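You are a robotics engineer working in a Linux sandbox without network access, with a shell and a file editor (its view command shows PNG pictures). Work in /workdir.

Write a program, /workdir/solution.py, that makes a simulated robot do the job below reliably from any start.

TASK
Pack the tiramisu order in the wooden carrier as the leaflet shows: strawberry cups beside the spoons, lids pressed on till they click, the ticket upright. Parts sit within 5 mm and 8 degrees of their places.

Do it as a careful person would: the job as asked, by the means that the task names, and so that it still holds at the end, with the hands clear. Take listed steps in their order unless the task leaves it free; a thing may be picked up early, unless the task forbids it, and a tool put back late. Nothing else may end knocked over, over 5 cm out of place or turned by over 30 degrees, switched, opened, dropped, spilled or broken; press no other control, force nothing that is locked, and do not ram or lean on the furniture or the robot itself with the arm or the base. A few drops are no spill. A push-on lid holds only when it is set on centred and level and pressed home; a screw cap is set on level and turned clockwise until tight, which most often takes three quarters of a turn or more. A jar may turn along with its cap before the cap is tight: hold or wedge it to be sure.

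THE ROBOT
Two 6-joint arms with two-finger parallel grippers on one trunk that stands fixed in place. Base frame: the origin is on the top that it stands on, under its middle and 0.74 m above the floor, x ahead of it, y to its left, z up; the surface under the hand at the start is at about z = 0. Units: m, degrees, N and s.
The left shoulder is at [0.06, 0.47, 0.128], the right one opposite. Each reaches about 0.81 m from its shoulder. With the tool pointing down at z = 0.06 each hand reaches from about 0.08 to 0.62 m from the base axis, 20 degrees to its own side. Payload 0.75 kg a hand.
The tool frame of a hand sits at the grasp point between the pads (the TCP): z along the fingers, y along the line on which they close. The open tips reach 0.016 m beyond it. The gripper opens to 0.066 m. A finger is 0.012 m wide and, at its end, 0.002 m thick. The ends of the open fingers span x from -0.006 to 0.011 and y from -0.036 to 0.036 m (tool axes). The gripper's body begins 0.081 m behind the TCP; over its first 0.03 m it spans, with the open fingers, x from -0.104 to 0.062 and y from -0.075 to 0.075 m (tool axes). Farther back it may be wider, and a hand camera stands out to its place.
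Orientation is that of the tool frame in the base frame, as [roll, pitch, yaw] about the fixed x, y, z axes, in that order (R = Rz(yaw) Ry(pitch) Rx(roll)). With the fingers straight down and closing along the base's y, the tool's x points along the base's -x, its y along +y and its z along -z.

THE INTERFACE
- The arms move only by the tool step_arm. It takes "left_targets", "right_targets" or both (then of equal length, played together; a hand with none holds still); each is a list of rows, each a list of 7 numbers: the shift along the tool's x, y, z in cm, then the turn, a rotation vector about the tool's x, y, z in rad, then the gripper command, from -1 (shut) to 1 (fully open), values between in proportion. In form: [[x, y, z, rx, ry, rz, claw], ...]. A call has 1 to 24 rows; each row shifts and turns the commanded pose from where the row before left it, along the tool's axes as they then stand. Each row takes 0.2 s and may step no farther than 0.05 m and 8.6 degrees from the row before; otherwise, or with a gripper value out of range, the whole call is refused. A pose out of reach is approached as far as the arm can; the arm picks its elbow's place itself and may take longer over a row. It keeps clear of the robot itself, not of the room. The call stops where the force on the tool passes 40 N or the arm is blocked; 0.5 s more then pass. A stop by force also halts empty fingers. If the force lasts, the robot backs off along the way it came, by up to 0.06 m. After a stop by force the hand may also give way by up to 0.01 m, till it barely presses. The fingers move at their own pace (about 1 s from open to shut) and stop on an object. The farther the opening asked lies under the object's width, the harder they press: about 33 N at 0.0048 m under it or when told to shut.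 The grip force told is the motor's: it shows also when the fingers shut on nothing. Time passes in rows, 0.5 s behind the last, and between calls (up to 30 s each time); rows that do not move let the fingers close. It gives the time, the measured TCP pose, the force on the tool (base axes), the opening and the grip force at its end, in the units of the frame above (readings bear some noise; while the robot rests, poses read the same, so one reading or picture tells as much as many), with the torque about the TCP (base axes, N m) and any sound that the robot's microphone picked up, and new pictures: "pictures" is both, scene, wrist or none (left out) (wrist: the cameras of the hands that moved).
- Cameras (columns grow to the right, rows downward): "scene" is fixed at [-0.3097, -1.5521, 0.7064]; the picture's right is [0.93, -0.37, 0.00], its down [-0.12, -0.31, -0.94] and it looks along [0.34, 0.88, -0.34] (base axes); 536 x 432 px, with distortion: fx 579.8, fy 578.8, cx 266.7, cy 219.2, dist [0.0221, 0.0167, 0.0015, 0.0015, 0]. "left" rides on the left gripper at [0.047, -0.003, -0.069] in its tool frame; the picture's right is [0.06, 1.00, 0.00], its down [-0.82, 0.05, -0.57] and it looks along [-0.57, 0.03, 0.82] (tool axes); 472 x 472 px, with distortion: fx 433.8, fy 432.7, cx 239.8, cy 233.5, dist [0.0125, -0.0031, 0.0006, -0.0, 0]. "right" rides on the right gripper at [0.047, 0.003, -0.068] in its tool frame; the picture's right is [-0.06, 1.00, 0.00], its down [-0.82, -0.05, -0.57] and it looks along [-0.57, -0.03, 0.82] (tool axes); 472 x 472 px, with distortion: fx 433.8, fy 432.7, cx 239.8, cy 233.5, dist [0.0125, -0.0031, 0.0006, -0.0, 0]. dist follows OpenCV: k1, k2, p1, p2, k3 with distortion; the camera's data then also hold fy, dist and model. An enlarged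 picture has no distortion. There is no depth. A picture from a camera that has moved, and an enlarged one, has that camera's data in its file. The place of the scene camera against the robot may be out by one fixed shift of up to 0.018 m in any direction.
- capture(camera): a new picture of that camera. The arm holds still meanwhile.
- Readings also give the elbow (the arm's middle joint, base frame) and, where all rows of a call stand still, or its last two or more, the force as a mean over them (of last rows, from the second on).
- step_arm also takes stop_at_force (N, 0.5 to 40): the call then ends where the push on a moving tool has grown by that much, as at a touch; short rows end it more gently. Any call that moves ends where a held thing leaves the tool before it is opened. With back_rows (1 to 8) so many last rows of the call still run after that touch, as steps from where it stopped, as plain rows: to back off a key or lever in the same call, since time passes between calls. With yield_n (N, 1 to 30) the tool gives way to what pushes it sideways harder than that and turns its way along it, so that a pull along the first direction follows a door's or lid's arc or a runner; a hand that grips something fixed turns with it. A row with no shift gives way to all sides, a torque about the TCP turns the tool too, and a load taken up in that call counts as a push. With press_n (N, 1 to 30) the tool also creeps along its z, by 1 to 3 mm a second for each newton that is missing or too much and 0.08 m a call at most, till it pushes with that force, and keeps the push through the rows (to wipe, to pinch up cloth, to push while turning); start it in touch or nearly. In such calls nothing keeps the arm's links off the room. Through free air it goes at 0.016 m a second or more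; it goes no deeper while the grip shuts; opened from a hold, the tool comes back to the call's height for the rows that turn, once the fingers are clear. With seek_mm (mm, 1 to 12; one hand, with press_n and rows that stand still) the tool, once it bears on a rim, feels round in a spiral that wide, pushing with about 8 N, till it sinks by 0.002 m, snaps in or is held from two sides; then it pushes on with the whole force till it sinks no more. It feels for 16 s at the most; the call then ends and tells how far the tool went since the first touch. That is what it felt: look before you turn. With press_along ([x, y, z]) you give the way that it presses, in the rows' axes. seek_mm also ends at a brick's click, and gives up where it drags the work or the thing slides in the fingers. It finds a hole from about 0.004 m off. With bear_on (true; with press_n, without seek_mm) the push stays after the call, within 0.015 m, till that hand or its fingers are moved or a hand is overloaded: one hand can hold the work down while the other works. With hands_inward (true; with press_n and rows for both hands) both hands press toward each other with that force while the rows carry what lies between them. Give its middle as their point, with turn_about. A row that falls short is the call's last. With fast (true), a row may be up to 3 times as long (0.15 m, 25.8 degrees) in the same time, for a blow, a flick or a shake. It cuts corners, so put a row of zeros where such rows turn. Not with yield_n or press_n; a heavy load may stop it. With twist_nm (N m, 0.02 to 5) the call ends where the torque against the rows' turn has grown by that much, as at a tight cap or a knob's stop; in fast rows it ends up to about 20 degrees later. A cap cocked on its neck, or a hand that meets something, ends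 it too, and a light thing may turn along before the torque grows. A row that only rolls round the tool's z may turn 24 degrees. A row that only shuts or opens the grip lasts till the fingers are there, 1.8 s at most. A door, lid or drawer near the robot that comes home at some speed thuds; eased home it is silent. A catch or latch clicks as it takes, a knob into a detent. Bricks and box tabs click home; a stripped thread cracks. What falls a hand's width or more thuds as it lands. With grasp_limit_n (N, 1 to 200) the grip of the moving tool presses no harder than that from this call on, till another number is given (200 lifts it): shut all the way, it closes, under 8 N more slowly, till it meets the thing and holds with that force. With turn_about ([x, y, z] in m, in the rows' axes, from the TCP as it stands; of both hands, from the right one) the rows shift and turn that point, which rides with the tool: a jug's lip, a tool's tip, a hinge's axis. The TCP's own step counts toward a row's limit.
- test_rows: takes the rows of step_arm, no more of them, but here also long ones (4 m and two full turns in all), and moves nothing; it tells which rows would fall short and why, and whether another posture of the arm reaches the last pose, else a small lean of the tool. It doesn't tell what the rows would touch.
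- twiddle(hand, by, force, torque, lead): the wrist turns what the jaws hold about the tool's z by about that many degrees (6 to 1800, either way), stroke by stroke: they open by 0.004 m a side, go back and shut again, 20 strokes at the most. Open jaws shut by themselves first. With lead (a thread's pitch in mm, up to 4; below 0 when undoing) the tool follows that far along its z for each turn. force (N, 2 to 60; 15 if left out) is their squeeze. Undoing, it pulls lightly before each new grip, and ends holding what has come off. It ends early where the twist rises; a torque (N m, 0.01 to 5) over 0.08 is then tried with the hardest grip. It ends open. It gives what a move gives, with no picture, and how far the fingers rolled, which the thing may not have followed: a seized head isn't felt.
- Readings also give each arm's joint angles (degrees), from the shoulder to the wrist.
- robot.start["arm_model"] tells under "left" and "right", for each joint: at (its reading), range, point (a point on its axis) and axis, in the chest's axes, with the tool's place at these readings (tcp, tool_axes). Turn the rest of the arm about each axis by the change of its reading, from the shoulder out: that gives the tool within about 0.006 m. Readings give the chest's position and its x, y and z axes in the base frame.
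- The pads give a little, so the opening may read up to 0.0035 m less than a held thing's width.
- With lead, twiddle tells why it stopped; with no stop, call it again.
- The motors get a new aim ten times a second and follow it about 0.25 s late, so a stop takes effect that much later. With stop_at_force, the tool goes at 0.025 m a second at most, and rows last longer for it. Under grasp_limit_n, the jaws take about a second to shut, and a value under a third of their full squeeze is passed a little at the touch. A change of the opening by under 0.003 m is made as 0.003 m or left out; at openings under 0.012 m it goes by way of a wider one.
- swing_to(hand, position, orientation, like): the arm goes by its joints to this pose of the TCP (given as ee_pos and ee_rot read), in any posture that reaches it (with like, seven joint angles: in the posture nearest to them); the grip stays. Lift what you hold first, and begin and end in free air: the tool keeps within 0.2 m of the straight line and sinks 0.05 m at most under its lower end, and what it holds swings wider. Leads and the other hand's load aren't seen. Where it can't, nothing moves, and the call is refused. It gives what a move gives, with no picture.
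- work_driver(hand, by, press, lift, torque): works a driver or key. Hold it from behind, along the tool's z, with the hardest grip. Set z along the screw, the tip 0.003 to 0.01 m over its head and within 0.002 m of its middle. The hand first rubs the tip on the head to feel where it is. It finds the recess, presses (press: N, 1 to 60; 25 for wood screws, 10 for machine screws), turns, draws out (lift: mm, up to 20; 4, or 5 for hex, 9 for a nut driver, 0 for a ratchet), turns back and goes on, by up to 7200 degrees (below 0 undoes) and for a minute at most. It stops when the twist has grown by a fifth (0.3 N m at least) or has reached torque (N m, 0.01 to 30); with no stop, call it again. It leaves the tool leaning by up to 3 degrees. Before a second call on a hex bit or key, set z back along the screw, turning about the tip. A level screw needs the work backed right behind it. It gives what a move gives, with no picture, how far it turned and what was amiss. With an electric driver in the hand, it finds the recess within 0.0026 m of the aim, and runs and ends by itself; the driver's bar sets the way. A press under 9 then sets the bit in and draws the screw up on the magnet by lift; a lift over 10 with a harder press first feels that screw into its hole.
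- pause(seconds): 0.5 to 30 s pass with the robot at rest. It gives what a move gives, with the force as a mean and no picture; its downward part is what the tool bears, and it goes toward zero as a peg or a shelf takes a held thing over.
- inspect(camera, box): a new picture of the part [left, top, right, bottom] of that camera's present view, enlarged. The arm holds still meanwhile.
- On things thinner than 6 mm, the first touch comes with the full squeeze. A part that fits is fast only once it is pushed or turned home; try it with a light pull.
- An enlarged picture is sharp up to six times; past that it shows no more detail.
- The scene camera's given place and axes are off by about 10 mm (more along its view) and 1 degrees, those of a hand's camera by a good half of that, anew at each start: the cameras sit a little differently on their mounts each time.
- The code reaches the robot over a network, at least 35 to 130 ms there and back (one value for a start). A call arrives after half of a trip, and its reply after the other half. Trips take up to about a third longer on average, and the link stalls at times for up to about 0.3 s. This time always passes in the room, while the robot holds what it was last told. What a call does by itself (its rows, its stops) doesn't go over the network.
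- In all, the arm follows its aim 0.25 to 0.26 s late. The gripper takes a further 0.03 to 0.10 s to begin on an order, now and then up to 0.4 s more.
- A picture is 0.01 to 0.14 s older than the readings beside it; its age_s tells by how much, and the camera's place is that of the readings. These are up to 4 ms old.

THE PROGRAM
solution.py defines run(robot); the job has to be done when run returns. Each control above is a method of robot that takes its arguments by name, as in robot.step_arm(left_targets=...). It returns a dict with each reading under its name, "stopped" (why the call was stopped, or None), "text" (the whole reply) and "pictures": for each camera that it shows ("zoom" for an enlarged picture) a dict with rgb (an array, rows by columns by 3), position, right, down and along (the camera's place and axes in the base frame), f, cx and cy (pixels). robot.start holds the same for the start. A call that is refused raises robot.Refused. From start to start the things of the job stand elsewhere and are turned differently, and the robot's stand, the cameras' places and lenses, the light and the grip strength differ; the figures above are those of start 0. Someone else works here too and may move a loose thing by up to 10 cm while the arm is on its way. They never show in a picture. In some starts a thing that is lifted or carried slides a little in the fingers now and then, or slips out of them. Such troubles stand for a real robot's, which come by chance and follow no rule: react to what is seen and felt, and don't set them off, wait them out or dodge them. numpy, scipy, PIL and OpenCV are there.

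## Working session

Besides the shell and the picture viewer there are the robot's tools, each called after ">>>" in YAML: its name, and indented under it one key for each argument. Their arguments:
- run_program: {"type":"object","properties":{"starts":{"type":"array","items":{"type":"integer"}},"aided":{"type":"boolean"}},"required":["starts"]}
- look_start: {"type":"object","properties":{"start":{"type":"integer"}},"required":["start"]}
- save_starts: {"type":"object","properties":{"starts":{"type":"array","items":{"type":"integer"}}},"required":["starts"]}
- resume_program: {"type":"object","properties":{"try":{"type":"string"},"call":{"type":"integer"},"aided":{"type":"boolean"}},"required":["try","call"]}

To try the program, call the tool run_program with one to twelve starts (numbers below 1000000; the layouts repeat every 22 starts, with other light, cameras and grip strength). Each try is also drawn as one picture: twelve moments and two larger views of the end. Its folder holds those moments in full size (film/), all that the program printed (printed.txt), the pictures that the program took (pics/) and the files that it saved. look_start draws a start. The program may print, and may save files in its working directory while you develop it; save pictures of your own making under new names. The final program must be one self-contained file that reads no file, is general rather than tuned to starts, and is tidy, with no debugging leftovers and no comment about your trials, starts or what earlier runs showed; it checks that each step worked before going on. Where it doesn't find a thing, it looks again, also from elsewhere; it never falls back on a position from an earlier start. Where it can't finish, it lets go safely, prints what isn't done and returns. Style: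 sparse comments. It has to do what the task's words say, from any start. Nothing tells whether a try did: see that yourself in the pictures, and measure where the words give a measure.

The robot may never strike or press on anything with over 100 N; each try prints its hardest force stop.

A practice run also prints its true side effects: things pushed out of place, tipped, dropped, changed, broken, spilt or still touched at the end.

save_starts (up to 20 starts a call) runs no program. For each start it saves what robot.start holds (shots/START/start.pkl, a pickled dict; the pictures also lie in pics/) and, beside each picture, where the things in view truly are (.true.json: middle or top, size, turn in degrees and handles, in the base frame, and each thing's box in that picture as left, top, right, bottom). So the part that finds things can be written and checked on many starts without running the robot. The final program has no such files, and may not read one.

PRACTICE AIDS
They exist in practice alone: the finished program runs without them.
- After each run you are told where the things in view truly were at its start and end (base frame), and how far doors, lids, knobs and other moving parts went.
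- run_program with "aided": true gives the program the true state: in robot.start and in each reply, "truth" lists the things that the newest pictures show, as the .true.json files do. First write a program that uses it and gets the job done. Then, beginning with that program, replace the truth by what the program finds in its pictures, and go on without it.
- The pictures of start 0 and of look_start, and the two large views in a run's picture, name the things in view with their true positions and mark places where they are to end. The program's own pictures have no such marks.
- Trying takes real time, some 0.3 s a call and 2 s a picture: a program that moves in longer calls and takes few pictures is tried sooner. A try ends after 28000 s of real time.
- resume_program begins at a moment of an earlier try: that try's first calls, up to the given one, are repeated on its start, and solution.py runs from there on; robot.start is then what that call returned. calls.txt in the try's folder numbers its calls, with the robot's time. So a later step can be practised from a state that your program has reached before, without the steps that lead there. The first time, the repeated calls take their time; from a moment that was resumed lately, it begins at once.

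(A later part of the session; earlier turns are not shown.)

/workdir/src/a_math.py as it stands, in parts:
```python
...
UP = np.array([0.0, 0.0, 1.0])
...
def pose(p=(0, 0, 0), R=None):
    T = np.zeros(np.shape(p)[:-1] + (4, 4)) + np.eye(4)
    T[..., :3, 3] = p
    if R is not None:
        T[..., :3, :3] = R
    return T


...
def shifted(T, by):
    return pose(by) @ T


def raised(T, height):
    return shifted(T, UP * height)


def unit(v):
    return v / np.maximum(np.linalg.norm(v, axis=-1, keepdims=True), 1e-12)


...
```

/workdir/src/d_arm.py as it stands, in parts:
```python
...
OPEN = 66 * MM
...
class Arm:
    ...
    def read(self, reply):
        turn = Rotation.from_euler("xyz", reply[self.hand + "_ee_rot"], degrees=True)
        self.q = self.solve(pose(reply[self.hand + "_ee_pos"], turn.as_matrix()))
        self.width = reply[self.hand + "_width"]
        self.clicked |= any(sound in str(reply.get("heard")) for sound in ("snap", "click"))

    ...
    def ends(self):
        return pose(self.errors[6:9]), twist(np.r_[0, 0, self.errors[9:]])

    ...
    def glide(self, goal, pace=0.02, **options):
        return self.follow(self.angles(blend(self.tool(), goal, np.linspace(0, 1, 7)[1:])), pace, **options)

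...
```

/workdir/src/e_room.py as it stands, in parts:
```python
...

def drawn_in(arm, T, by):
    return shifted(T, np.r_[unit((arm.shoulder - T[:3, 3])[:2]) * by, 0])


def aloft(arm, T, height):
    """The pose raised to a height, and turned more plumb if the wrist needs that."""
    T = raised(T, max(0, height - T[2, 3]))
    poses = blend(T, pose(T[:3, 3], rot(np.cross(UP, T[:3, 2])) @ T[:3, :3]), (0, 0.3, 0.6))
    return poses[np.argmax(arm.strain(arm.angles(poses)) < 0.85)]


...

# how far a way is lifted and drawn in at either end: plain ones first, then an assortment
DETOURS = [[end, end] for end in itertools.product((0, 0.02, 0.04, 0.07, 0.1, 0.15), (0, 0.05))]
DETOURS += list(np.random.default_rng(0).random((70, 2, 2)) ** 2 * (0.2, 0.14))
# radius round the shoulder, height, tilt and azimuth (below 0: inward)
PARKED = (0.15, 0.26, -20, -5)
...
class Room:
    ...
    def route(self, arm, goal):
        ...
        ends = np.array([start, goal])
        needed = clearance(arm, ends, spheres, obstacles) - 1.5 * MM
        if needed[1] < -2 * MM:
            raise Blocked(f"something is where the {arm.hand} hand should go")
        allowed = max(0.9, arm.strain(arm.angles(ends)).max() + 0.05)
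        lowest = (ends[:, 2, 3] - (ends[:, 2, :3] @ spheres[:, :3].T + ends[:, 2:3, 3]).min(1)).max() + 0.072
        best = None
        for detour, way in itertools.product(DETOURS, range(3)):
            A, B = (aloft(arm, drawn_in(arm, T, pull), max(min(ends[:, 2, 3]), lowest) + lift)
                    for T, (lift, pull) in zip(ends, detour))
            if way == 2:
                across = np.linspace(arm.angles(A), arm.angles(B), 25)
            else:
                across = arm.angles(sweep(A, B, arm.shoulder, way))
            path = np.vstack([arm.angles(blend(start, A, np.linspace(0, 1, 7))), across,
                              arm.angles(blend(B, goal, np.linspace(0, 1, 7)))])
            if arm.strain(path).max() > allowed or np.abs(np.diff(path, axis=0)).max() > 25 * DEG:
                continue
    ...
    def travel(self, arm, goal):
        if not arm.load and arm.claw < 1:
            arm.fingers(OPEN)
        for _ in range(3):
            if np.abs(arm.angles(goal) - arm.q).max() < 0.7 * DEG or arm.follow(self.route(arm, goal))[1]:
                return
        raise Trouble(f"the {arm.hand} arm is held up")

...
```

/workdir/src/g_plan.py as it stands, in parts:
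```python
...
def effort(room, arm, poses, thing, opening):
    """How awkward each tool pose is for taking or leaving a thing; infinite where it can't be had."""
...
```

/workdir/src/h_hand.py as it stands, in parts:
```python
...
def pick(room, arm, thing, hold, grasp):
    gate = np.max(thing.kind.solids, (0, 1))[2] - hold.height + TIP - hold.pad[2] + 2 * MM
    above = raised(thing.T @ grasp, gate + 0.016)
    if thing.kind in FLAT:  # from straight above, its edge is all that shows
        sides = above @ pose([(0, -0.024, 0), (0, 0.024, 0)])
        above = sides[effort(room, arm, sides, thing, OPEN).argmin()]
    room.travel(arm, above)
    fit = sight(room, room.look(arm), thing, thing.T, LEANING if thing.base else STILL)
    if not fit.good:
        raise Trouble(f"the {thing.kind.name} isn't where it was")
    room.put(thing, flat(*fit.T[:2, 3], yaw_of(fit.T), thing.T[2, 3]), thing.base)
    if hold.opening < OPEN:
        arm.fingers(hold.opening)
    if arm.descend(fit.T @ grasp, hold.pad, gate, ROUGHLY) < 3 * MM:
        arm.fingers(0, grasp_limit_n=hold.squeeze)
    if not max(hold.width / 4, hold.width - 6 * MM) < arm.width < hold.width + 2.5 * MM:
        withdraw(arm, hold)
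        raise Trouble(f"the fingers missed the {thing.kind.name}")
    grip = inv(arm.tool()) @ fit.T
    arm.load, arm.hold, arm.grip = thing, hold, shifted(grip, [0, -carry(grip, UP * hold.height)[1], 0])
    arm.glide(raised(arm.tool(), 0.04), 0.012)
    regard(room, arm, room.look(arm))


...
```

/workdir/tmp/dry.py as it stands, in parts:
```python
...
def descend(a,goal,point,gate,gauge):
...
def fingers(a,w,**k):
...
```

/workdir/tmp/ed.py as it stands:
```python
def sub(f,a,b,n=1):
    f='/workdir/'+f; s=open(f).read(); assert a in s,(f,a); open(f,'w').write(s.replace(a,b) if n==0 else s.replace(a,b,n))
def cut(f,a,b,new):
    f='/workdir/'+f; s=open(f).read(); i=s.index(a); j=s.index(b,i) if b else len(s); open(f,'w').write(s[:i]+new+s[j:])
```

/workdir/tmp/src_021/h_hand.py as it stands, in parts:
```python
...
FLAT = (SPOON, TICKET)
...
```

```bash
cd /workdir; cat > /tmp/e7.py <<'E'
exec(open('/workdir/tmp/ed.py').read())
cut('src/e_room.py','# how far a way is lifted','# radius round','''# how far a way is lifted, drawn in and swung aside at either end: plain ones first, then an assortment
DETOURS = [[end, end] for end in itertools.product((0, 0.02, 0.04, 0.07, 0.1, 0.15), (0, 0.05), (0,))]
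DETOURS += list(np.random.default_rng(0).uniform((0, 0, -1), 1, (90, 2, 3)) ** (2, 2, 3) * (0.2, 0.14, 0.12))
''')
sub('src/e_room.py','''drawn_in(arm, T, pull), max(min(ends[:, 2, 3]), lowest) + lift)
                    for T, (lift, pull) in zip(ends, detour))''','''drawn_in(arm, T, *by), max(min(ends[:, 2, 3]), lowest) + lift)
                    for T, (lift, *by) in zip(ends, detour))''')
cut('src/e_room.py','def drawn_in','def aloft','''def drawn_in(arm, T, by, aside=0.0):
    inward = unit((arm.shoulder - T[:3, 3]) * [1, 1, 0])
    return shifted(T, inward * by + np.cross(UP, inward) * aside)


''')
sub('src/h_hand.py','''    if thing.kind in FLAT:  # from straight above, its edge is all that shows
        sides = above @ pose([(0, -0.024, 0), (0, 0.024, 0)])
''','''    if thing.kind in FLAT:  # from straight above, little of it shows
        sides = shifted(above, above[:3, 2] * [-0.06, -0.06, 0]) @ pose([(0, -0.024, 0), (0, 0.024, 0)])
''')
sub('src/h_hand.py','''        arm.fingers(hold.opening)
    if arm.descend(fit.T''','''        arm.fingers(hold.opening)
    arm.glide(raised(fit.T @ grasp, gate + 0.012))
    if arm.descend(fit.T''')
E
python3 /tmp/e7.py; export OMP_NUM_THREADS=1 OPENBLAS_NUM_THREADS=1; time timeout 570 python3 tmp/dry.py 17 52 39 61 83 59 60 62-76; python3 build.py; python3 tmp/undef.py; python3 build.py tmp/logger.py
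```

```text
17 (27s, 1888 rows, C 404,-13,-94) l+16 l+24 r+8 r+0 r+32 r+16 r+8 r+0 r+24 r-24 l+40e r+0 l+48e l+48e l+40e l-48 |  
52 (26s, 1814 rows, C 312,55,27) l+0 l+0 r+32 r+16 l-8 r+0 r+32 r+16 r+16 r+0 l+0 l+0 l+0 l+8 l+0 |  
39 (25s, 1855 rows, C 391,-21,-92) l+16 l+16 r+8 r+0 r+24 r+8 r+8 r+0 r+24 r-24 l+40e r+0 l+48e l+48e l+40e l+48 |  
61 (24s, 1896 rows, C 394,-16,-98) l+16 l+16 r+8 r+0 r+24 r+16 r+8 r+0 r+24 r-16 l+48 r+0 l+48e l+40e l+48 l+48 |  
83 (26s, 1851 rows, C 379,-29,-96) l+16 l+24 r+0 r+0 r+24 r+8 r+0 r+0 r+16 r-16 l+40e r+0 l+48e l+48e l+40e l+48 |  
59 (22s, 1789 rows, C 367,40,92) l+0 l+0 r+24 r+32 r+0 r+16 r+24 r+32 r+0 r+16 l+0 l+0 l+0 l+0 l+0 |  
60 (28s, 2020 rows, C 280,147,-84) l+0 l+0 l+40 r+24 l+0 l+16 r-40 r+16 r+40 l+0 r+40 l+0 l+0 l+0 l+0 l+0 |  
62 (24s, 1766 rows, C 316,-27,89) l+8 l+8 r+0 r+8 r+0 r+0 r+0 r+8 r+0 r+8 l+0 l+0 l+0 l+0 l+0 |  
63 (24s, 1934 rows, C 321,106,-98) l+0 l+0 r-24 r+16 l+16 l+24 r-32 r+16 r+48 r-32 l+16 l+8 l+0 l+0 l+0 |  
64 (24s, 1805 rows, C 236,-23,8) l-8 l+0 r+0 r+0 r+0 r+24 r+8 r+0 r+0 r+0 l+0 l+8 l+16 l+24 l+0 |  
65 (27s, 1946 rows, C 303,85,-96) l+0 l+0 r+16 r+0 l+8 r+32 r+16 r+8 r+40 r-24 l+24 l+16 l+8 l+0 l+0 |  
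66 (24s, 1907 rows, C 307,64,69) l+0 l+0 l+24 r-40 l+0 r+8 r+32 r-32 r+8 r+8 l+0 l+0 l+0 l+0 l+0 |  
67 (23s, 1950 rows, C 369,68,-175) l+0 l+0 r+8 r+32 l+8 l+32 r+8 r+32 r+16 r+40 l+0 l+0 l+0 l+0 l+40 | spo0.8 
    strain 1.47 left tic0 pick
68 (25s, 1979 rows, C 347,85,-83) l+0 l+0 l+24 r+8 l+16 r+32 r+24 r+8 r+40 r-24 l+32 l+32 l+24 l+16 l+8 | spo1.1 spo1.1 spo1.4 spo0.8 
69 (26s, 1698 rows, C 292,-25,-80) l+0 l+8 r+0 r+0 r+8 r+0 r+0 r+0 r+8 r+0 l+40e l+32e l+32e l+32e l+16 | spo0.8 
70 (27s, 1964 rows, C 266,85,142) l+0 l+0 r+8 r+32 r+0 r+24 r+8 r+32 r+0 r-24 l+0 l+0 l+0 l+0 l+0 |  
71 (26s, 1870 rows, C 314,86,105) l+0 l+0 r+24 r+40 r+8 r+24 r+24 r+40 r+8 r+24 l+0 l+0 l+0 l+0 l+0 |  
72 (28s, 1808 rows, C 298,-14,-178) l+0 l+0 r+0 r+16 r+0 r+8 r+0 r+0 r-8 r-16 l+8 l+0 l+0 l+0 |  
    TROUBLE tic0 the ticket can't be brought to its place
    TROUBLE tic0 the ticket can't be brought to its place
    TROUBLE tic0 the ticket can't be brought to its place
    TROUBLE tic0 the ticket can't be brought to its place
    Stopped, as the ticket can't be brought to its place. Not packed: ticket.
73 (30s, 2009 rows, C 300,119,-86) l+0 l-8 r-48 r+16 l+16 l+40 l+24 r+16 r+48 r-32 l+8 l+0 l+0 l+0 l+0 |  
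74 (28s, 1912 rows, C 317,82,7) l+0 l+0 l+32 r+16 l+0 r+0 r+40 r+16 r+24 r+8 l+0 l+0 l+8 l+16 l+0 |  
75 (24s, 1944 rows, C 338,86,-179) l+0 l-8 r+8 l+32 r+16 l+8 r+8 r+32 r+16 r+40 l+0 l+0 l+0 l+0 l+16 |  
76 (25s, 1786 rows, C 321,9,175) l+0 l+0 r+0 r+8 r+0 l-24 r+0 r+8 r+0 r+16 l+0 l+0 l+0 l+0 l+48 |  
undefined set()
used once []
long []
real	4m43.740s
user	8m55.163s
sys	0m15.869s
```

```bash
cd /workdir; cat > /tmp/e8.py <<'E'
exec(open('/workdir/tmp/ed.py').read())
cut('src/h_hand.py','        sides = shifted(above','    room.travel(arm, above)','''        looks = np.array([shifted(above, above[:3, 2] * [-back, -back, 0]) @ pose((0, aside, 0))
                          for back in (0.06, 0.03, 0) for aside in (-0.024, 0.024)])
        above = looks[np.argmin(effort(room, arm, looks, thing, OPEN) + np.repeat([0, 0.4, 0.8], 2))]
''')
E
python3 /tmp/e8.py; export OMP_NUM_THREADS=1 OPENBLAS_NUM_THREADS=1; python3 tmp/dry.py 67 17; python3 build.py tmp/logger.py
cat > tmp/rep.sh <<'E'
#!/bin/bash
for d in /workdir/runs/$1; do echo "== $(basename $d): $(tail -1 $d/out.txt)"; grep "TROUBLE\|!!\|UNSEEN\|False\|Error\|Stopped\|Not conf\|^The " $d/out.txt | grep -v "'heard': 'snap'}$" | sed 's/  */ /g' | cut -c1-${W:-170}; done
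E
chmod +x tmp/rep.sh
```

```text
67 (35s, 1947 rows, C 369,68,-175) l+0 l+0 r+8 r+32 l+8 l+32 r+8 r+32 r+16 r+40 l+0 l+0 l+0 l+0 l+40 | spo0.8 
17 (37s, 1888 rows, C 404,-13,-94) l+16 l+24 r+8 r+0 r+32 r+16 r+8 r+0 r+24 r-24 l+40e r+0 l+48e l+48e l+40e l-48 |  
```

>>> run_program:
  starts: [17,24,10,13,16,18]
  aided: true

```text
start 17: the program ran to its end; ended at 1449 s after 1063 calls; force stops 0; side effects: none; picture: runs/023_start17/film.png
truly, at the start (base frame, m): wooden dessert carrier middle [0.411, -0.024, 0.02], turned -94.0 degrees; ice pack middle [0.256, 0.42, 0.012], turned 89.0 degrees; card pot holder middle [0.227, 0.228, 0.029], turned -176.0 degrees; coffee tiramisu cup middle [0.224, -0.178, 0.03], turned 129.0 degrees; strawberry tiramisu cup middle [0.242, -0.302, 0.03], turned 100.0 degrees; coffee tiramisu cup middle [0.362, -0.227, 0.03], turned 48.0 degrees; strawberry tiramisu cup middle [0.338, -0.334, 0.03], turned 41.0 degrees; wooden dessert spoon middle [0.503, 0.365, 0.053], turned -90.0 degrees; wooden dessert spoon middle [0.503, 0.325, 0.053], turned -90.0 degrees; wooden dessert spoon middle [0.497, 0.285, 0.053], turned -90.0 degrees; wooden dessert spoon middle [0.503, 0.245, 0.053], turned -90.0 degrees; order ticket middle [0.502, 0.165, 0.049], turned -90.0 degrees; domed lid middle [0.155, -0.271, 0.008], turned -99.0 degrees; domed lid middle [0.209, -0.432, 0.008], turned -71.0 degrees; domed lid middle [0.449, -0.216, 0.008], turned -107.0 degrees; domed lid middle [0.434, -0.369, 0.008], turned -124.0 degrees
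truly, at the end (base frame, m): wooden dessert carrier middle [0.411, -0.025, 0.02], turned -94.0 degrees; card pot holder middle [0.404, -0.013, 0.06], turned 86.0 degrees; strawberry tiramisu cup middle [0.45, -0.058, 0.035], turned 67.0 degrees; coffee tiramisu cup middle [0.456, 0.025, 0.035], turned 14.0 degrees; strawberry tiramisu cup middle [0.354, -0.054, 0.035], turned -10.0 degrees; wooden dessert spoon middle [0.335, -0.121, 0.055], turned -91.0 degrees; wooden dessert spoon middle [0.379, -0.123, 0.055], turned -94.0 degrees; wooden dessert spoon middle [0.415, -0.125, 0.055], turned 86.0 degrees; wooden dessert spoon middle [0.459, -0.128, 0.055], turned 86.0 degrees; order ticket middle [0.508, -0.022, 0.063], turned -94.0 degrees; domed lid middle [0.456, 0.025, 0.066], turned 151.0 degrees; domed lid middle [0.354, -0.054, 0.066], turned -93.0 degrees; domed lid middle [0.45, -0.058, 0.066], turned -126.0 degrees

start 24: the program ran to its end; ended at 1040 s after 757 calls; force stops 0; side effects: none; picture: runs/023_start24/film.png
truly, at the start (base frame, m): wooden dessert carrier middle [0.347, 0.07, 0.02], turned -90.0 degrees; ice pack middle [0.292, 0.588, 0.012], turned 2.0 degrees; card pot holder middle [0.281, 0.342, 0.029], turned -69.0 degrees; coffee tiramisu cup middle [0.295, -0.092, 0.03], turned -135.0 degrees; strawberry tiramisu cup middle [0.171, -0.188, 0.03], turned 94.0 degrees; coffee tiramisu cup middle [0.387, -0.12, 0.03], turned -125.0 degrees; strawberry tiramisu cup middle [0.25, -0.215, 0.03], turned -124.0 degrees; wooden dessert spoon middle [0.502, 0.465, 0.053], turned -90.0 degrees; wooden dessert spoon middle [0.502, 0.425, 0.053], turned -90.0 degrees; wooden dessert spoon middle [0.497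, 0.385, 0.053], turned -90.0 degrees; wooden dessert spoon middle [0.502, 0.345, 0.053], turned -90.0 degrees; order ticket middle [0.501, 0.265, 0.049], turned -90.0 degrees; domed lid middle [0.196, -0.367, 0.008], turned 55.0 degrees; domed lid middle [0.327, -0.422, 0.008], turned 140.0 degrees; domed lid middle [0.468, -0.123, 0.008], turned -77.0 degrees; domed lid middle [0.381, -0.3, 0.008], turned -4.0 degrees
truly, at the end (base frame, m): wooden dessert carrier middle [0.347, 0.07, 0.02], turned -90.0 degrees; card pot holder middle [0.34, 0.081, 0.06], turned -89.0 degrees; coffee tiramisu cup middle [0.388, 0.124, 0.035], turned 179.0 degrees; strawberry tiramisu cup middle [0.389, 0.041, 0.035], turned -42.0 degrees; coffee tiramisu cup middle [0.292, 0.121, 0.035], turned -174.0 degrees; strawberry tiramisu cup middle [0.291, 0.038, 0.035], turned -140.0 degrees; wooden dessert spoon middle [0.362, -0.03, 0.055], turned -90.0 degrees; wooden dessert spoon middle [0.318, -0.03, 0.055], turned -90.0 degrees; wooden dessert spoon middle [0.397, -0.031, 0.055], turned -90.0 degrees; wooden dessert spoon middle [0.278, -0.03, 0.055], turned -90.0 degrees; order ticket middle [0.443, 0.081, 0.063], turned -90.0 degrees; domed lid middle [0.292, 0.121, 0.066], turned -65.0 degrees; domed lid middle [0.388, 0.124, 0.066], turned 125.0 degrees; domed lid middle [0.389, 0.041, 0.066], turned -107.0 degrees; domed lid middle [0.291, 0.038, 0.066], turned 10.0 degrees; bread tray middle [0.255, -0.81, 0.015], turned -90.0 degrees

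start 10: the program ran to its end; ended at 785 s after 556 calls; force stops 0; side effects: none; picture: runs/023_start10/film.png
truly, at the start (base frame, m): wooden dessert carrier middle [0.319, -0.011, 0.02], turned -91.0 degrees; ice pack middle [0.488, 0.473, 0.012], turned 12.0 degrees; card pot holder middle [0.251, 0.264, 0.029], turned 180.0 degrees; coffee tiramisu cup middle [0.109, -0.093, 0.03], turned -162.0 degrees; strawberry tiramisu cup middle [0.268, -0.292, 0.03], turned 105.0 degrees; coffee tiramisu cup middle [0.352, -0.233, 0.03], turned -84.0 degrees; strawberry tiramisu cup middle [0.355, -0.379, 0.03], turned -117.0 degrees; wooden dessert spoon middle [0.502, 0.365, 0.053], turned -90.0 degrees; wooden dessert spoon middle [0.502, 0.325, 0.053], turned -90.0 degrees; wooden dessert spoon middle [0.497, 0.285, 0.053], turned -90.0 degrees; wooden dessert spoon middle [0.503, 0.245, 0.053], turned -90.0 degrees; order ticket middle [0.502, 0.165, 0.049], turned -90.0 degrees; domed lid middle [0.25, -0.413, 0.008], turned -74.0 degrees; domed lid middle [0.325, -0.529, 0.008], turned 36.0 degrees; domed lid middle [0.478, -0.218, 0.008], turned -106.0 degrees; domed lid middle [0.443, -0.327, 0.008], turned 148.0 degrees
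truly, at the end (base frame, m): wooden dessert carrier middle [0.319, -0.011, 0.02], turned -91.0 degrees; card pot holder middle [0.313, 0.0, 0.06], turned 90.0 degrees; coffee tiramisu cup middle [0.265, 0.043, 0.035], turned 123.0 degrees; coffee tiramisu cup middle [0.362, 0.043, 0.035], turned -99.0 degrees; strawberry tiramisu cup middle [0.263, -0.041, 0.035], turned -102.0 degrees; wooden dessert spoon middle [0.502, 0.365, 0.053], turned -90.0 degrees; domed lid middle [0.36, -0.042, 0.066], turned -61.0 degrees; domed lid middle [0.263, -0.041, 0.066], turned 96.0 degrees; domed lid middle [0.362, 0.043, 0.066], turned -91.0 degrees; domed lid middle [0.265, 0.043, 0.066], turned 163.0 degrees
Stopped, as the spoon isn't where it was. Not packed: spoon, spoon, spoon, spoon, ticket.

start 13: the program ran to its end; ended at 1070 s after 799 calls; force stops 0; side effects: none; picture: runs/023_start13/film.png
truly, at the start (base frame, m): wooden dessert carrier middle [0.395, 0.071, 0.02], turned -74.0 degrees; ice pack middle [0.318, 0.546, 0.012], turned -143.0 degrees; card pot holder middle [0.257, 0.345, 0.029], turned 64.0 degrees; coffee tiramisu cup middle [0.155, -0.049, 0.03], turned 12.0 degrees; strawberry tiramisu cup middle [0.268, -0.137, 0.03], turned -47.0 degrees; coffee tiramisu cup middle [0.366, -0.158, 0.03], turned -10.0 degrees; strawberry tiramisu cup middle [0.298, -0.233, 0.03], turned -86.0 degrees; wooden dessert spoon middle [0.502, 0.465, 0.053], turned -90.0 degrees; wooden dessert spoon middle [0.502, 0.425, 0.053], turned -90.0 degrees; wooden dessert spoon middle [0.497, 0.385, 0.053], turned -90.0 degrees; wooden dessert spoon middle [0.502, 0.345, 0.053], turned -90.0 degrees; order ticket middle [0.501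, 0.265, 0.049], turned -90.0 degrees; domed lid middle [0.13, -0.335, 0.008], turned 103.0 degrees; domed lid middle [0.326, -0.367, 0.008], turned 117.0 degrees; domed lid middle [0.463, -0.169, 0.008], turned -76.0 degrees; domed lid middle [0.488, -0.306, 0.008], turned 78.0 degrees
truly, at the end (base frame, m): wooden dessert carrier middle [0.396, 0.072, 0.02], turned -74.0 degrees; ice pack middle [0.386, 0.079, 0.017], turned 106.0 degrees; card pot holder middle [0.387, 0.079, 0.06], turned 106.0 degrees; coffee tiramisu cup middle [0.42, 0.133, 0.035], turned 89.0 degrees; strawberry tiramisu cup middle [0.444, 0.052, 0.035], turned 15.0 degrees; coffee tiramisu cup middle [0.33, 0.108, 0.035], turned -38.0 degrees; strawberry tiramisu cup middle [0.35, 0.025, 0.035], turned -70.0 degrees; wooden dessert spoon middle [0.357, -0.044, 0.055], turned -74.0 degrees; wooden dessert spoon middle [0.399, -0.032, 0.055], turned -74.0 degrees; wooden dessert spoon middle [0.438, -0.02, 0.055], turned -74.0 degrees; wooden dessert spoon middle [0.474, -0.012, 0.055], turned -74.0 degrees; order ticket middle [0.485, 0.107, 0.063], turned -74.0 degrees; domed lid middle [0.33, 0.108, 0.066], turned -105.0 degrees; domed lid middle [0.42, 0.133, 0.066], turned 58.0 degrees; domed lid middle [0.444, 0.052, 0.066], turned -136.0 degrees; domed lid middle [0.35, 0.025, 0.066], turned 123.0 degrees

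start 16: the program ran to its end; ended at 1086 s after 784 calls; force stops 0; side effects: none; picture: runs/023_start16/film.png
truly, at the start (base frame, m): wooden dessert carrier middle [0.306, 0.12, 0.02], turned -81.0 degrees; ice pack middle [0.25, 0.564, 0.012], turned 126.0 degrees; card pot holder middle [0.29, 0.369, 0.029], turned -166.0 degrees; coffee tiramisu cup middle [0.141, -0.01, 0.03], turned 167.0 degrees; strawberry tiramisu cup middle [0.055, -0.123, 0.03], turned 65.0 degrees; coffee tiramisu cup middle [0.302, -0.097, 0.03], turned 9.0 degrees; strawberry tiramisu cup middle [0.164, -0.218, 0.03], turned 68.0 degrees; wooden dessert spoon middle [0.453, 0.465, 0.053], turned -90.0 degrees; wooden dessert spoon middle [0.453, 0.425, 0.053], turned -90.0 degrees; wooden dessert spoon middle [0.447, 0.385, 0.053], turned -90.0 degrees; wooden dessert spoon middle [0.453, 0.345, 0.053], turned -90.0 degrees; order ticket middle [0.452, 0.265, 0.049], turned -90.0 degrees; domed lid middle [0.035, -0.271, 0.008], turned 99.0 degrees; domed lid middle [0.305, -0.266, 0.008], turned 82.0 degrees; domed lid middle [0.42, -0.197, 0.008], turned -13.0 degrees; domed lid middle [0.423, -0.306, 0.008], turned 115.0 degrees
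truly, at the end (base frame, m): wooden dessert carrier middle [0.306, 0.12, 0.02], turned -81.0 degrees; ice pack middle [0.297, 0.129, 0.017], turned 98.0 degrees; card pot holder middle [0.297, 0.129, 0.06], turned 98.0 degrees; coffee tiramisu cup middle [0.338, 0.179, 0.035], turned -108.0 degrees; strawberry tiramisu cup middle [0.352, 0.093, 0.035], turned 90.0 degrees; coffee tiramisu cup middle [0.244, 0.165, 0.035], turned 34.0 degrees; strawberry tiramisu cup middle [0.255, 0.079, 0.035], turned 62.0 degrees; wooden dessert spoon middle [0.376, 0.03, 0.055], turned -81.0 degrees; wooden dessert spoon middle [0.336, 0.023, 0.055], turned -81.0 degrees; wooden dessert spoon middle [0.293, 0.017, 0.055], turned -81.0 degrees; wooden dessert spoon middle [0.258, 0.011, 0.055], turned -81.0 degrees; order ticket middle [0.398, 0.146, 0.063], turned -81.0 degrees; domed lid middle [0.352, 0.093, 0.066], turned -74.0 degrees; domed lid middle [0.244, 0.165, 0.066], turned 77.0 degrees; domed lid middle [0.338, 0.179, 0.066], turned -61.0 degrees; domed lid middle [0.255, 0.079, 0.066], turned 151.0 degrees

start 18: the program ran to its end; ended at 1091 s after 840 calls; force stops 0; side effects: none; picture: runs/023_start18/film.png
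truly, at the start (base frame, m): wooden dessert carrier middle [0.313, -0.028, 0.02], turned -88.0 degrees; ice pack middle [0.299, 0.442, 0.012], turned -137.0 degrees; card pot holder middle [0.152, 0.224, 0.029], turned -21.0 degrees; coffee tiramisu cup middle [0.243, -0.256, 0.03], turned 180.0 degrees; strawberry tiramisu cup middle [0.093, -0.324, 0.03], turned 66.0 degrees; coffee tiramisu cup middle [0.356, -0.21, 0.03], turned 179.0 degrees; strawberry tiramisu cup middle [0.34, -0.283, 0.03], turned 15.0 degrees; wooden dessert spoon middle [0.503, 0.365, 0.053], turned -90.0 degrees; wooden dessert spoon middle [0.503, 0.325, 0.053], turned -90.0 degrees; wooden dessert spoon middle [0.497, 0.285, 0.053], turned -90.0 degrees; wooden dessert spoon middle [0.503, 0.245, 0.053], turned -90.0 degrees; order ticket middle [0.502, 0.165, 0.049], turned -90.0 degrees; domed lid middle [0.236, -0.452, 0.008], turned -157.0 degrees; domed lid middle [0.435, -0.506, 0.008], turned 39.0 degrees; domed lid middle [0.458, -0.249, 0.008], turned -89.0 degrees; domed lid middle [0.411, -0.378, 0.008], turned 59.0 degrees
truly, at the end (base frame, m): wooden dessert carrier middle [0.313, -0.027, 0.02], turned -88.0 degrees; ice pack middle [0.305, -0.019, 0.017], turned 92.0 degrees; card pot holder middle [0.305, -0.019, 0.06], turned -88.0 degrees; strawberry tiramisu cup middle [0.257, -0.063, 0.035], turned 23.0 degrees; coffee tiramisu cup middle [0.255, 0.023, 0.035], turned 152.0 degrees; strawberry tiramisu cup middle [0.355, -0.058, 0.035], turned 4.0 degrees; wooden dessert spoon middle [0.248, -0.129, 0.055], turned -87.0 degrees; wooden dessert spoon middle [0.369, -0.127, 0.055], turned -88.0 degrees; wooden dessert spoon middle [0.292, -0.129, 0.055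], turned -88.0 degrees; wooden dessert spoon middle [0.329, -0.128, 0.055], turned -88.0 degrees; order ticket middle [0.407, -0.015, 0.063], turned -88.0 degrees; domed lid middle [0.255, 0.023, 0.066], turned -109.0 degrees; domed lid middle [0.352, 0.027, 0.066], turned 87.0 degrees; domed lid middle [0.257, -0.063, 0.066], turned -71.0 degrees; domed lid middle [0.355, -0.058, 0.066], turned 77.0 degrees
```

```bash
cd /workdir; tmp/rep.sh '023_*'; cat tmp/fin.py
```

```text
== 023_start10:  556   785 end, real 826 s
 523 699 pick TROUBLE the spoon isn't where it was
 531 720 pick TROUBLE the spoon isn't where it was
 539 739 pick TROUBLE the spoon isn't where it was
 547 760 pick TROUBLE the spoon isn't where it was
 555 781 pick TROUBLE the spoon isn't where it was
 555 781 pack TROUBLE the spoon isn't where it was
Stopped, as the spoon isn't where it was. Not packed: spoon, spoon, spoon, spoon, ticket.
== 023_start13:  799  1070 end, real 1194 s
 665 908 lower -> False
 779 1045 lower -> False
== 023_start16:  784  1086 end, real 1198 s
 682 955 lower -> False
== 023_start17: 1063  1449 end, real 1653 s
 181 278 pick TROUBLE the strawberry cup isn't where it was
 393 557 lower -> False
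 575 806 lower -> False
 603 838 pick TROUBLE the spoon isn't where it was
 702 980 pick TROUBLE the spoon isn't where it was
 801 1112 pick TROUBLE the spoon isn't where it was
 897 1238 lower -> False
 912 1252 lower -> False
 928 1268 lower -> False
 980 1336 pick TROUBLE the ticket slipped out of the fingers
1026 1406 lower -> False
1043 1424 lower -> False
== 023_start18:  840  1091 end, real 1208 s
 566 765 lower -> False
 580 778 lower -> False
 594 791 lower -> False
 614 812 lower -> False
 668 875 lower -> False
== 023_start24:  757  1040 end, real 1128 s
 126 192 lower -> False
# final poses of parts in the carrier's frame, from the aided log's last sightings
exec(open('/workdir/tmp/dev.py').read())
for run in sys.argv[1:]:
  for d in sorted(glob.glob('/workdir/runs/'+run)):
    L=pickle.load(open(d+'/log.pkl','rb')); got={}
    for n,k,r in L:
        tr=r.get('truth')
        if tr and r['pictures']:
            tr=tr['things'] if isinstance(tr,dict) else tr
            for t in tr:
                if 'carrier' in t['name']: C=truthT(t)
            for t in tr:
                p=carry(inv(C),t['centre'])*1e3
                for kind in (ICE,HOLDER,STRAWBERRY,COFFEE,LID,SPOON,TICKET):
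                    if NAMES[kind.name] in t['name']:
                        for i,s in enumerate(seats(kind)):
                            if np.hypot(*(p[:2]-s[:2,3]*1e3))<12: got[kind.name[:3]+str(i)]='%.0f,%.0f z%.0f y%.0f t%s'%(*(p[:2]-s[:2,3]*1e3),p[2],wrap((t['yaw']*DEG-yaw_of(C))*(0 if kind.round else 1))/DEG,t['tilt'])
    print(d[14:],'; '.join(k+' '+v for k,v in got.items()))
```

```bash
cd /workdir; ls; ls runs | tail -20; wc -l src/*.py; cat tmp/rep.sh; cat tmp/o.sh; cat tmp/fv.py
```

```text
build.py
pics
runs
shots
solution.py
src
start0
tmp
016_start0
017_start0
018_start0
018_start3
019_start3
020_start1
020_start2
020_start5
020_start7
021_start1
021_start2
021_start7
021_start8
022_start2
023_start10
023_start13
023_start16
023_start17
023_start18
023_start24
  140 src/a_math.py
  187 src/b_shapes.py
   49 src/b_things.py
  229 src/c_vision.py
  227 src/d_arm.py
  229 src/e_room.py
  231 src/f_survey.py
   80 src/g_plan.py
  195 src/h_hand.py
  182 src/i_job.py
 1749 total
#!/bin/bash
for d in /workdir/runs/$1; do echo "== $(basename $d): $(tail -1 $d/out.txt)"; grep "TROUBLE\|!!\|UNSEEN\|False\|Error\|Stopped\|Not conf\|^The " $d/out.txt | grep -v "'heard': 'snap'}$" | sed 's/  */ /g' | cut -c1-${W:-170}; done
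#!/bin/bash
# o.sh run from-call to-call
awk -v a=${2:-0} -v b=${3:-99999} '($1 !~ /^[0-9]+$/ && on) || ($1 ~ /^[0-9]+$/ && (on = ($1>=a && $1<=b)))' $(ls -d /workdir/runs/$1 | tail -1)/out.txt | sed 's/  */ /g; s/\[ /[/g; s/-0\.0\b/0/g; s/ 0\.0\b/ 0/g' | cut -c1-${W:-260} | grep -v "^ *[0-9]* [0-9]* \(plan\|lower\|release\|place\) [a-z ]*$"
# usage: fv.py run fit-numbers... ; re-runs the logged fits with the present code and draws them
exec(open('/workdir/tmp/dev.py').read())
KINDS={k.name:k for k in ORDER+[CARRIER,RACK]}
def opened(run):
    d=sorted(glob.glob(f'/workdir/runs/{run}'))[-1]; L=pickle.load(open(d+'/log.pkl','rb')); F=pickle.load(open(d+'/fits.pkl','rb'))
    class Rb: start=fat(L[0][2])
    return Room(Rb),L,F
def refit(R,L,r):
    a=R.left if r['hand']=='left' else R.right
    for k in 'q width mount errors grey table'.split(): setattr(a,k,r[k])
    v=View(fat(L[r['i']][2])['pictures'][a.hand],a)
    return Fit(v,KINDS[r["kind"]].shape,r["guess"],np.linalg.inv(r["prior"]),r["behind"]).settle(r["reach"])
if __name__=='__main__':
    R,L,F=opened(sys.argv[1]); ims=[]
    for n in sys.argv[2:]:
        if n[0]=='c': ims.append(cv2.resize(list(fat(L[int(n[1:])][2])['pictures'].values())[0]['rgb'],(944,944),interpolation=cv2.INTER_CUBIC)); continue
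        im=None
        for m in n.rstrip('z').split('+'):
            f=refit(R,L,F[int(m)]); print(m,F[int(m)]['kind'],'%.2f'%f.support,f.count,untwist(inv(f.guess)@f.M)*U,np.sqrt(np.diag(f.cov))*U); im=draw(f,im,4 if n[-1]=='z' else 2)
        if n[-1]=='z':
            uv=f.outline()[1]*4; c=(uv.min(0)+uv.max(0))/2; s=int(np.ptp(uv,axis=0).max()*1.15+80); im=cv2.getRectSubPix(im,(s,s),tuple(c))
        ims.append(im)
    n=len(ims); show(ims,min(n,2) if n in(1,2,4) else 3 if n<=6 else 4,size=640 if n<=2 else 520 if n<=4 else 440 if n<=6 else 350)
```

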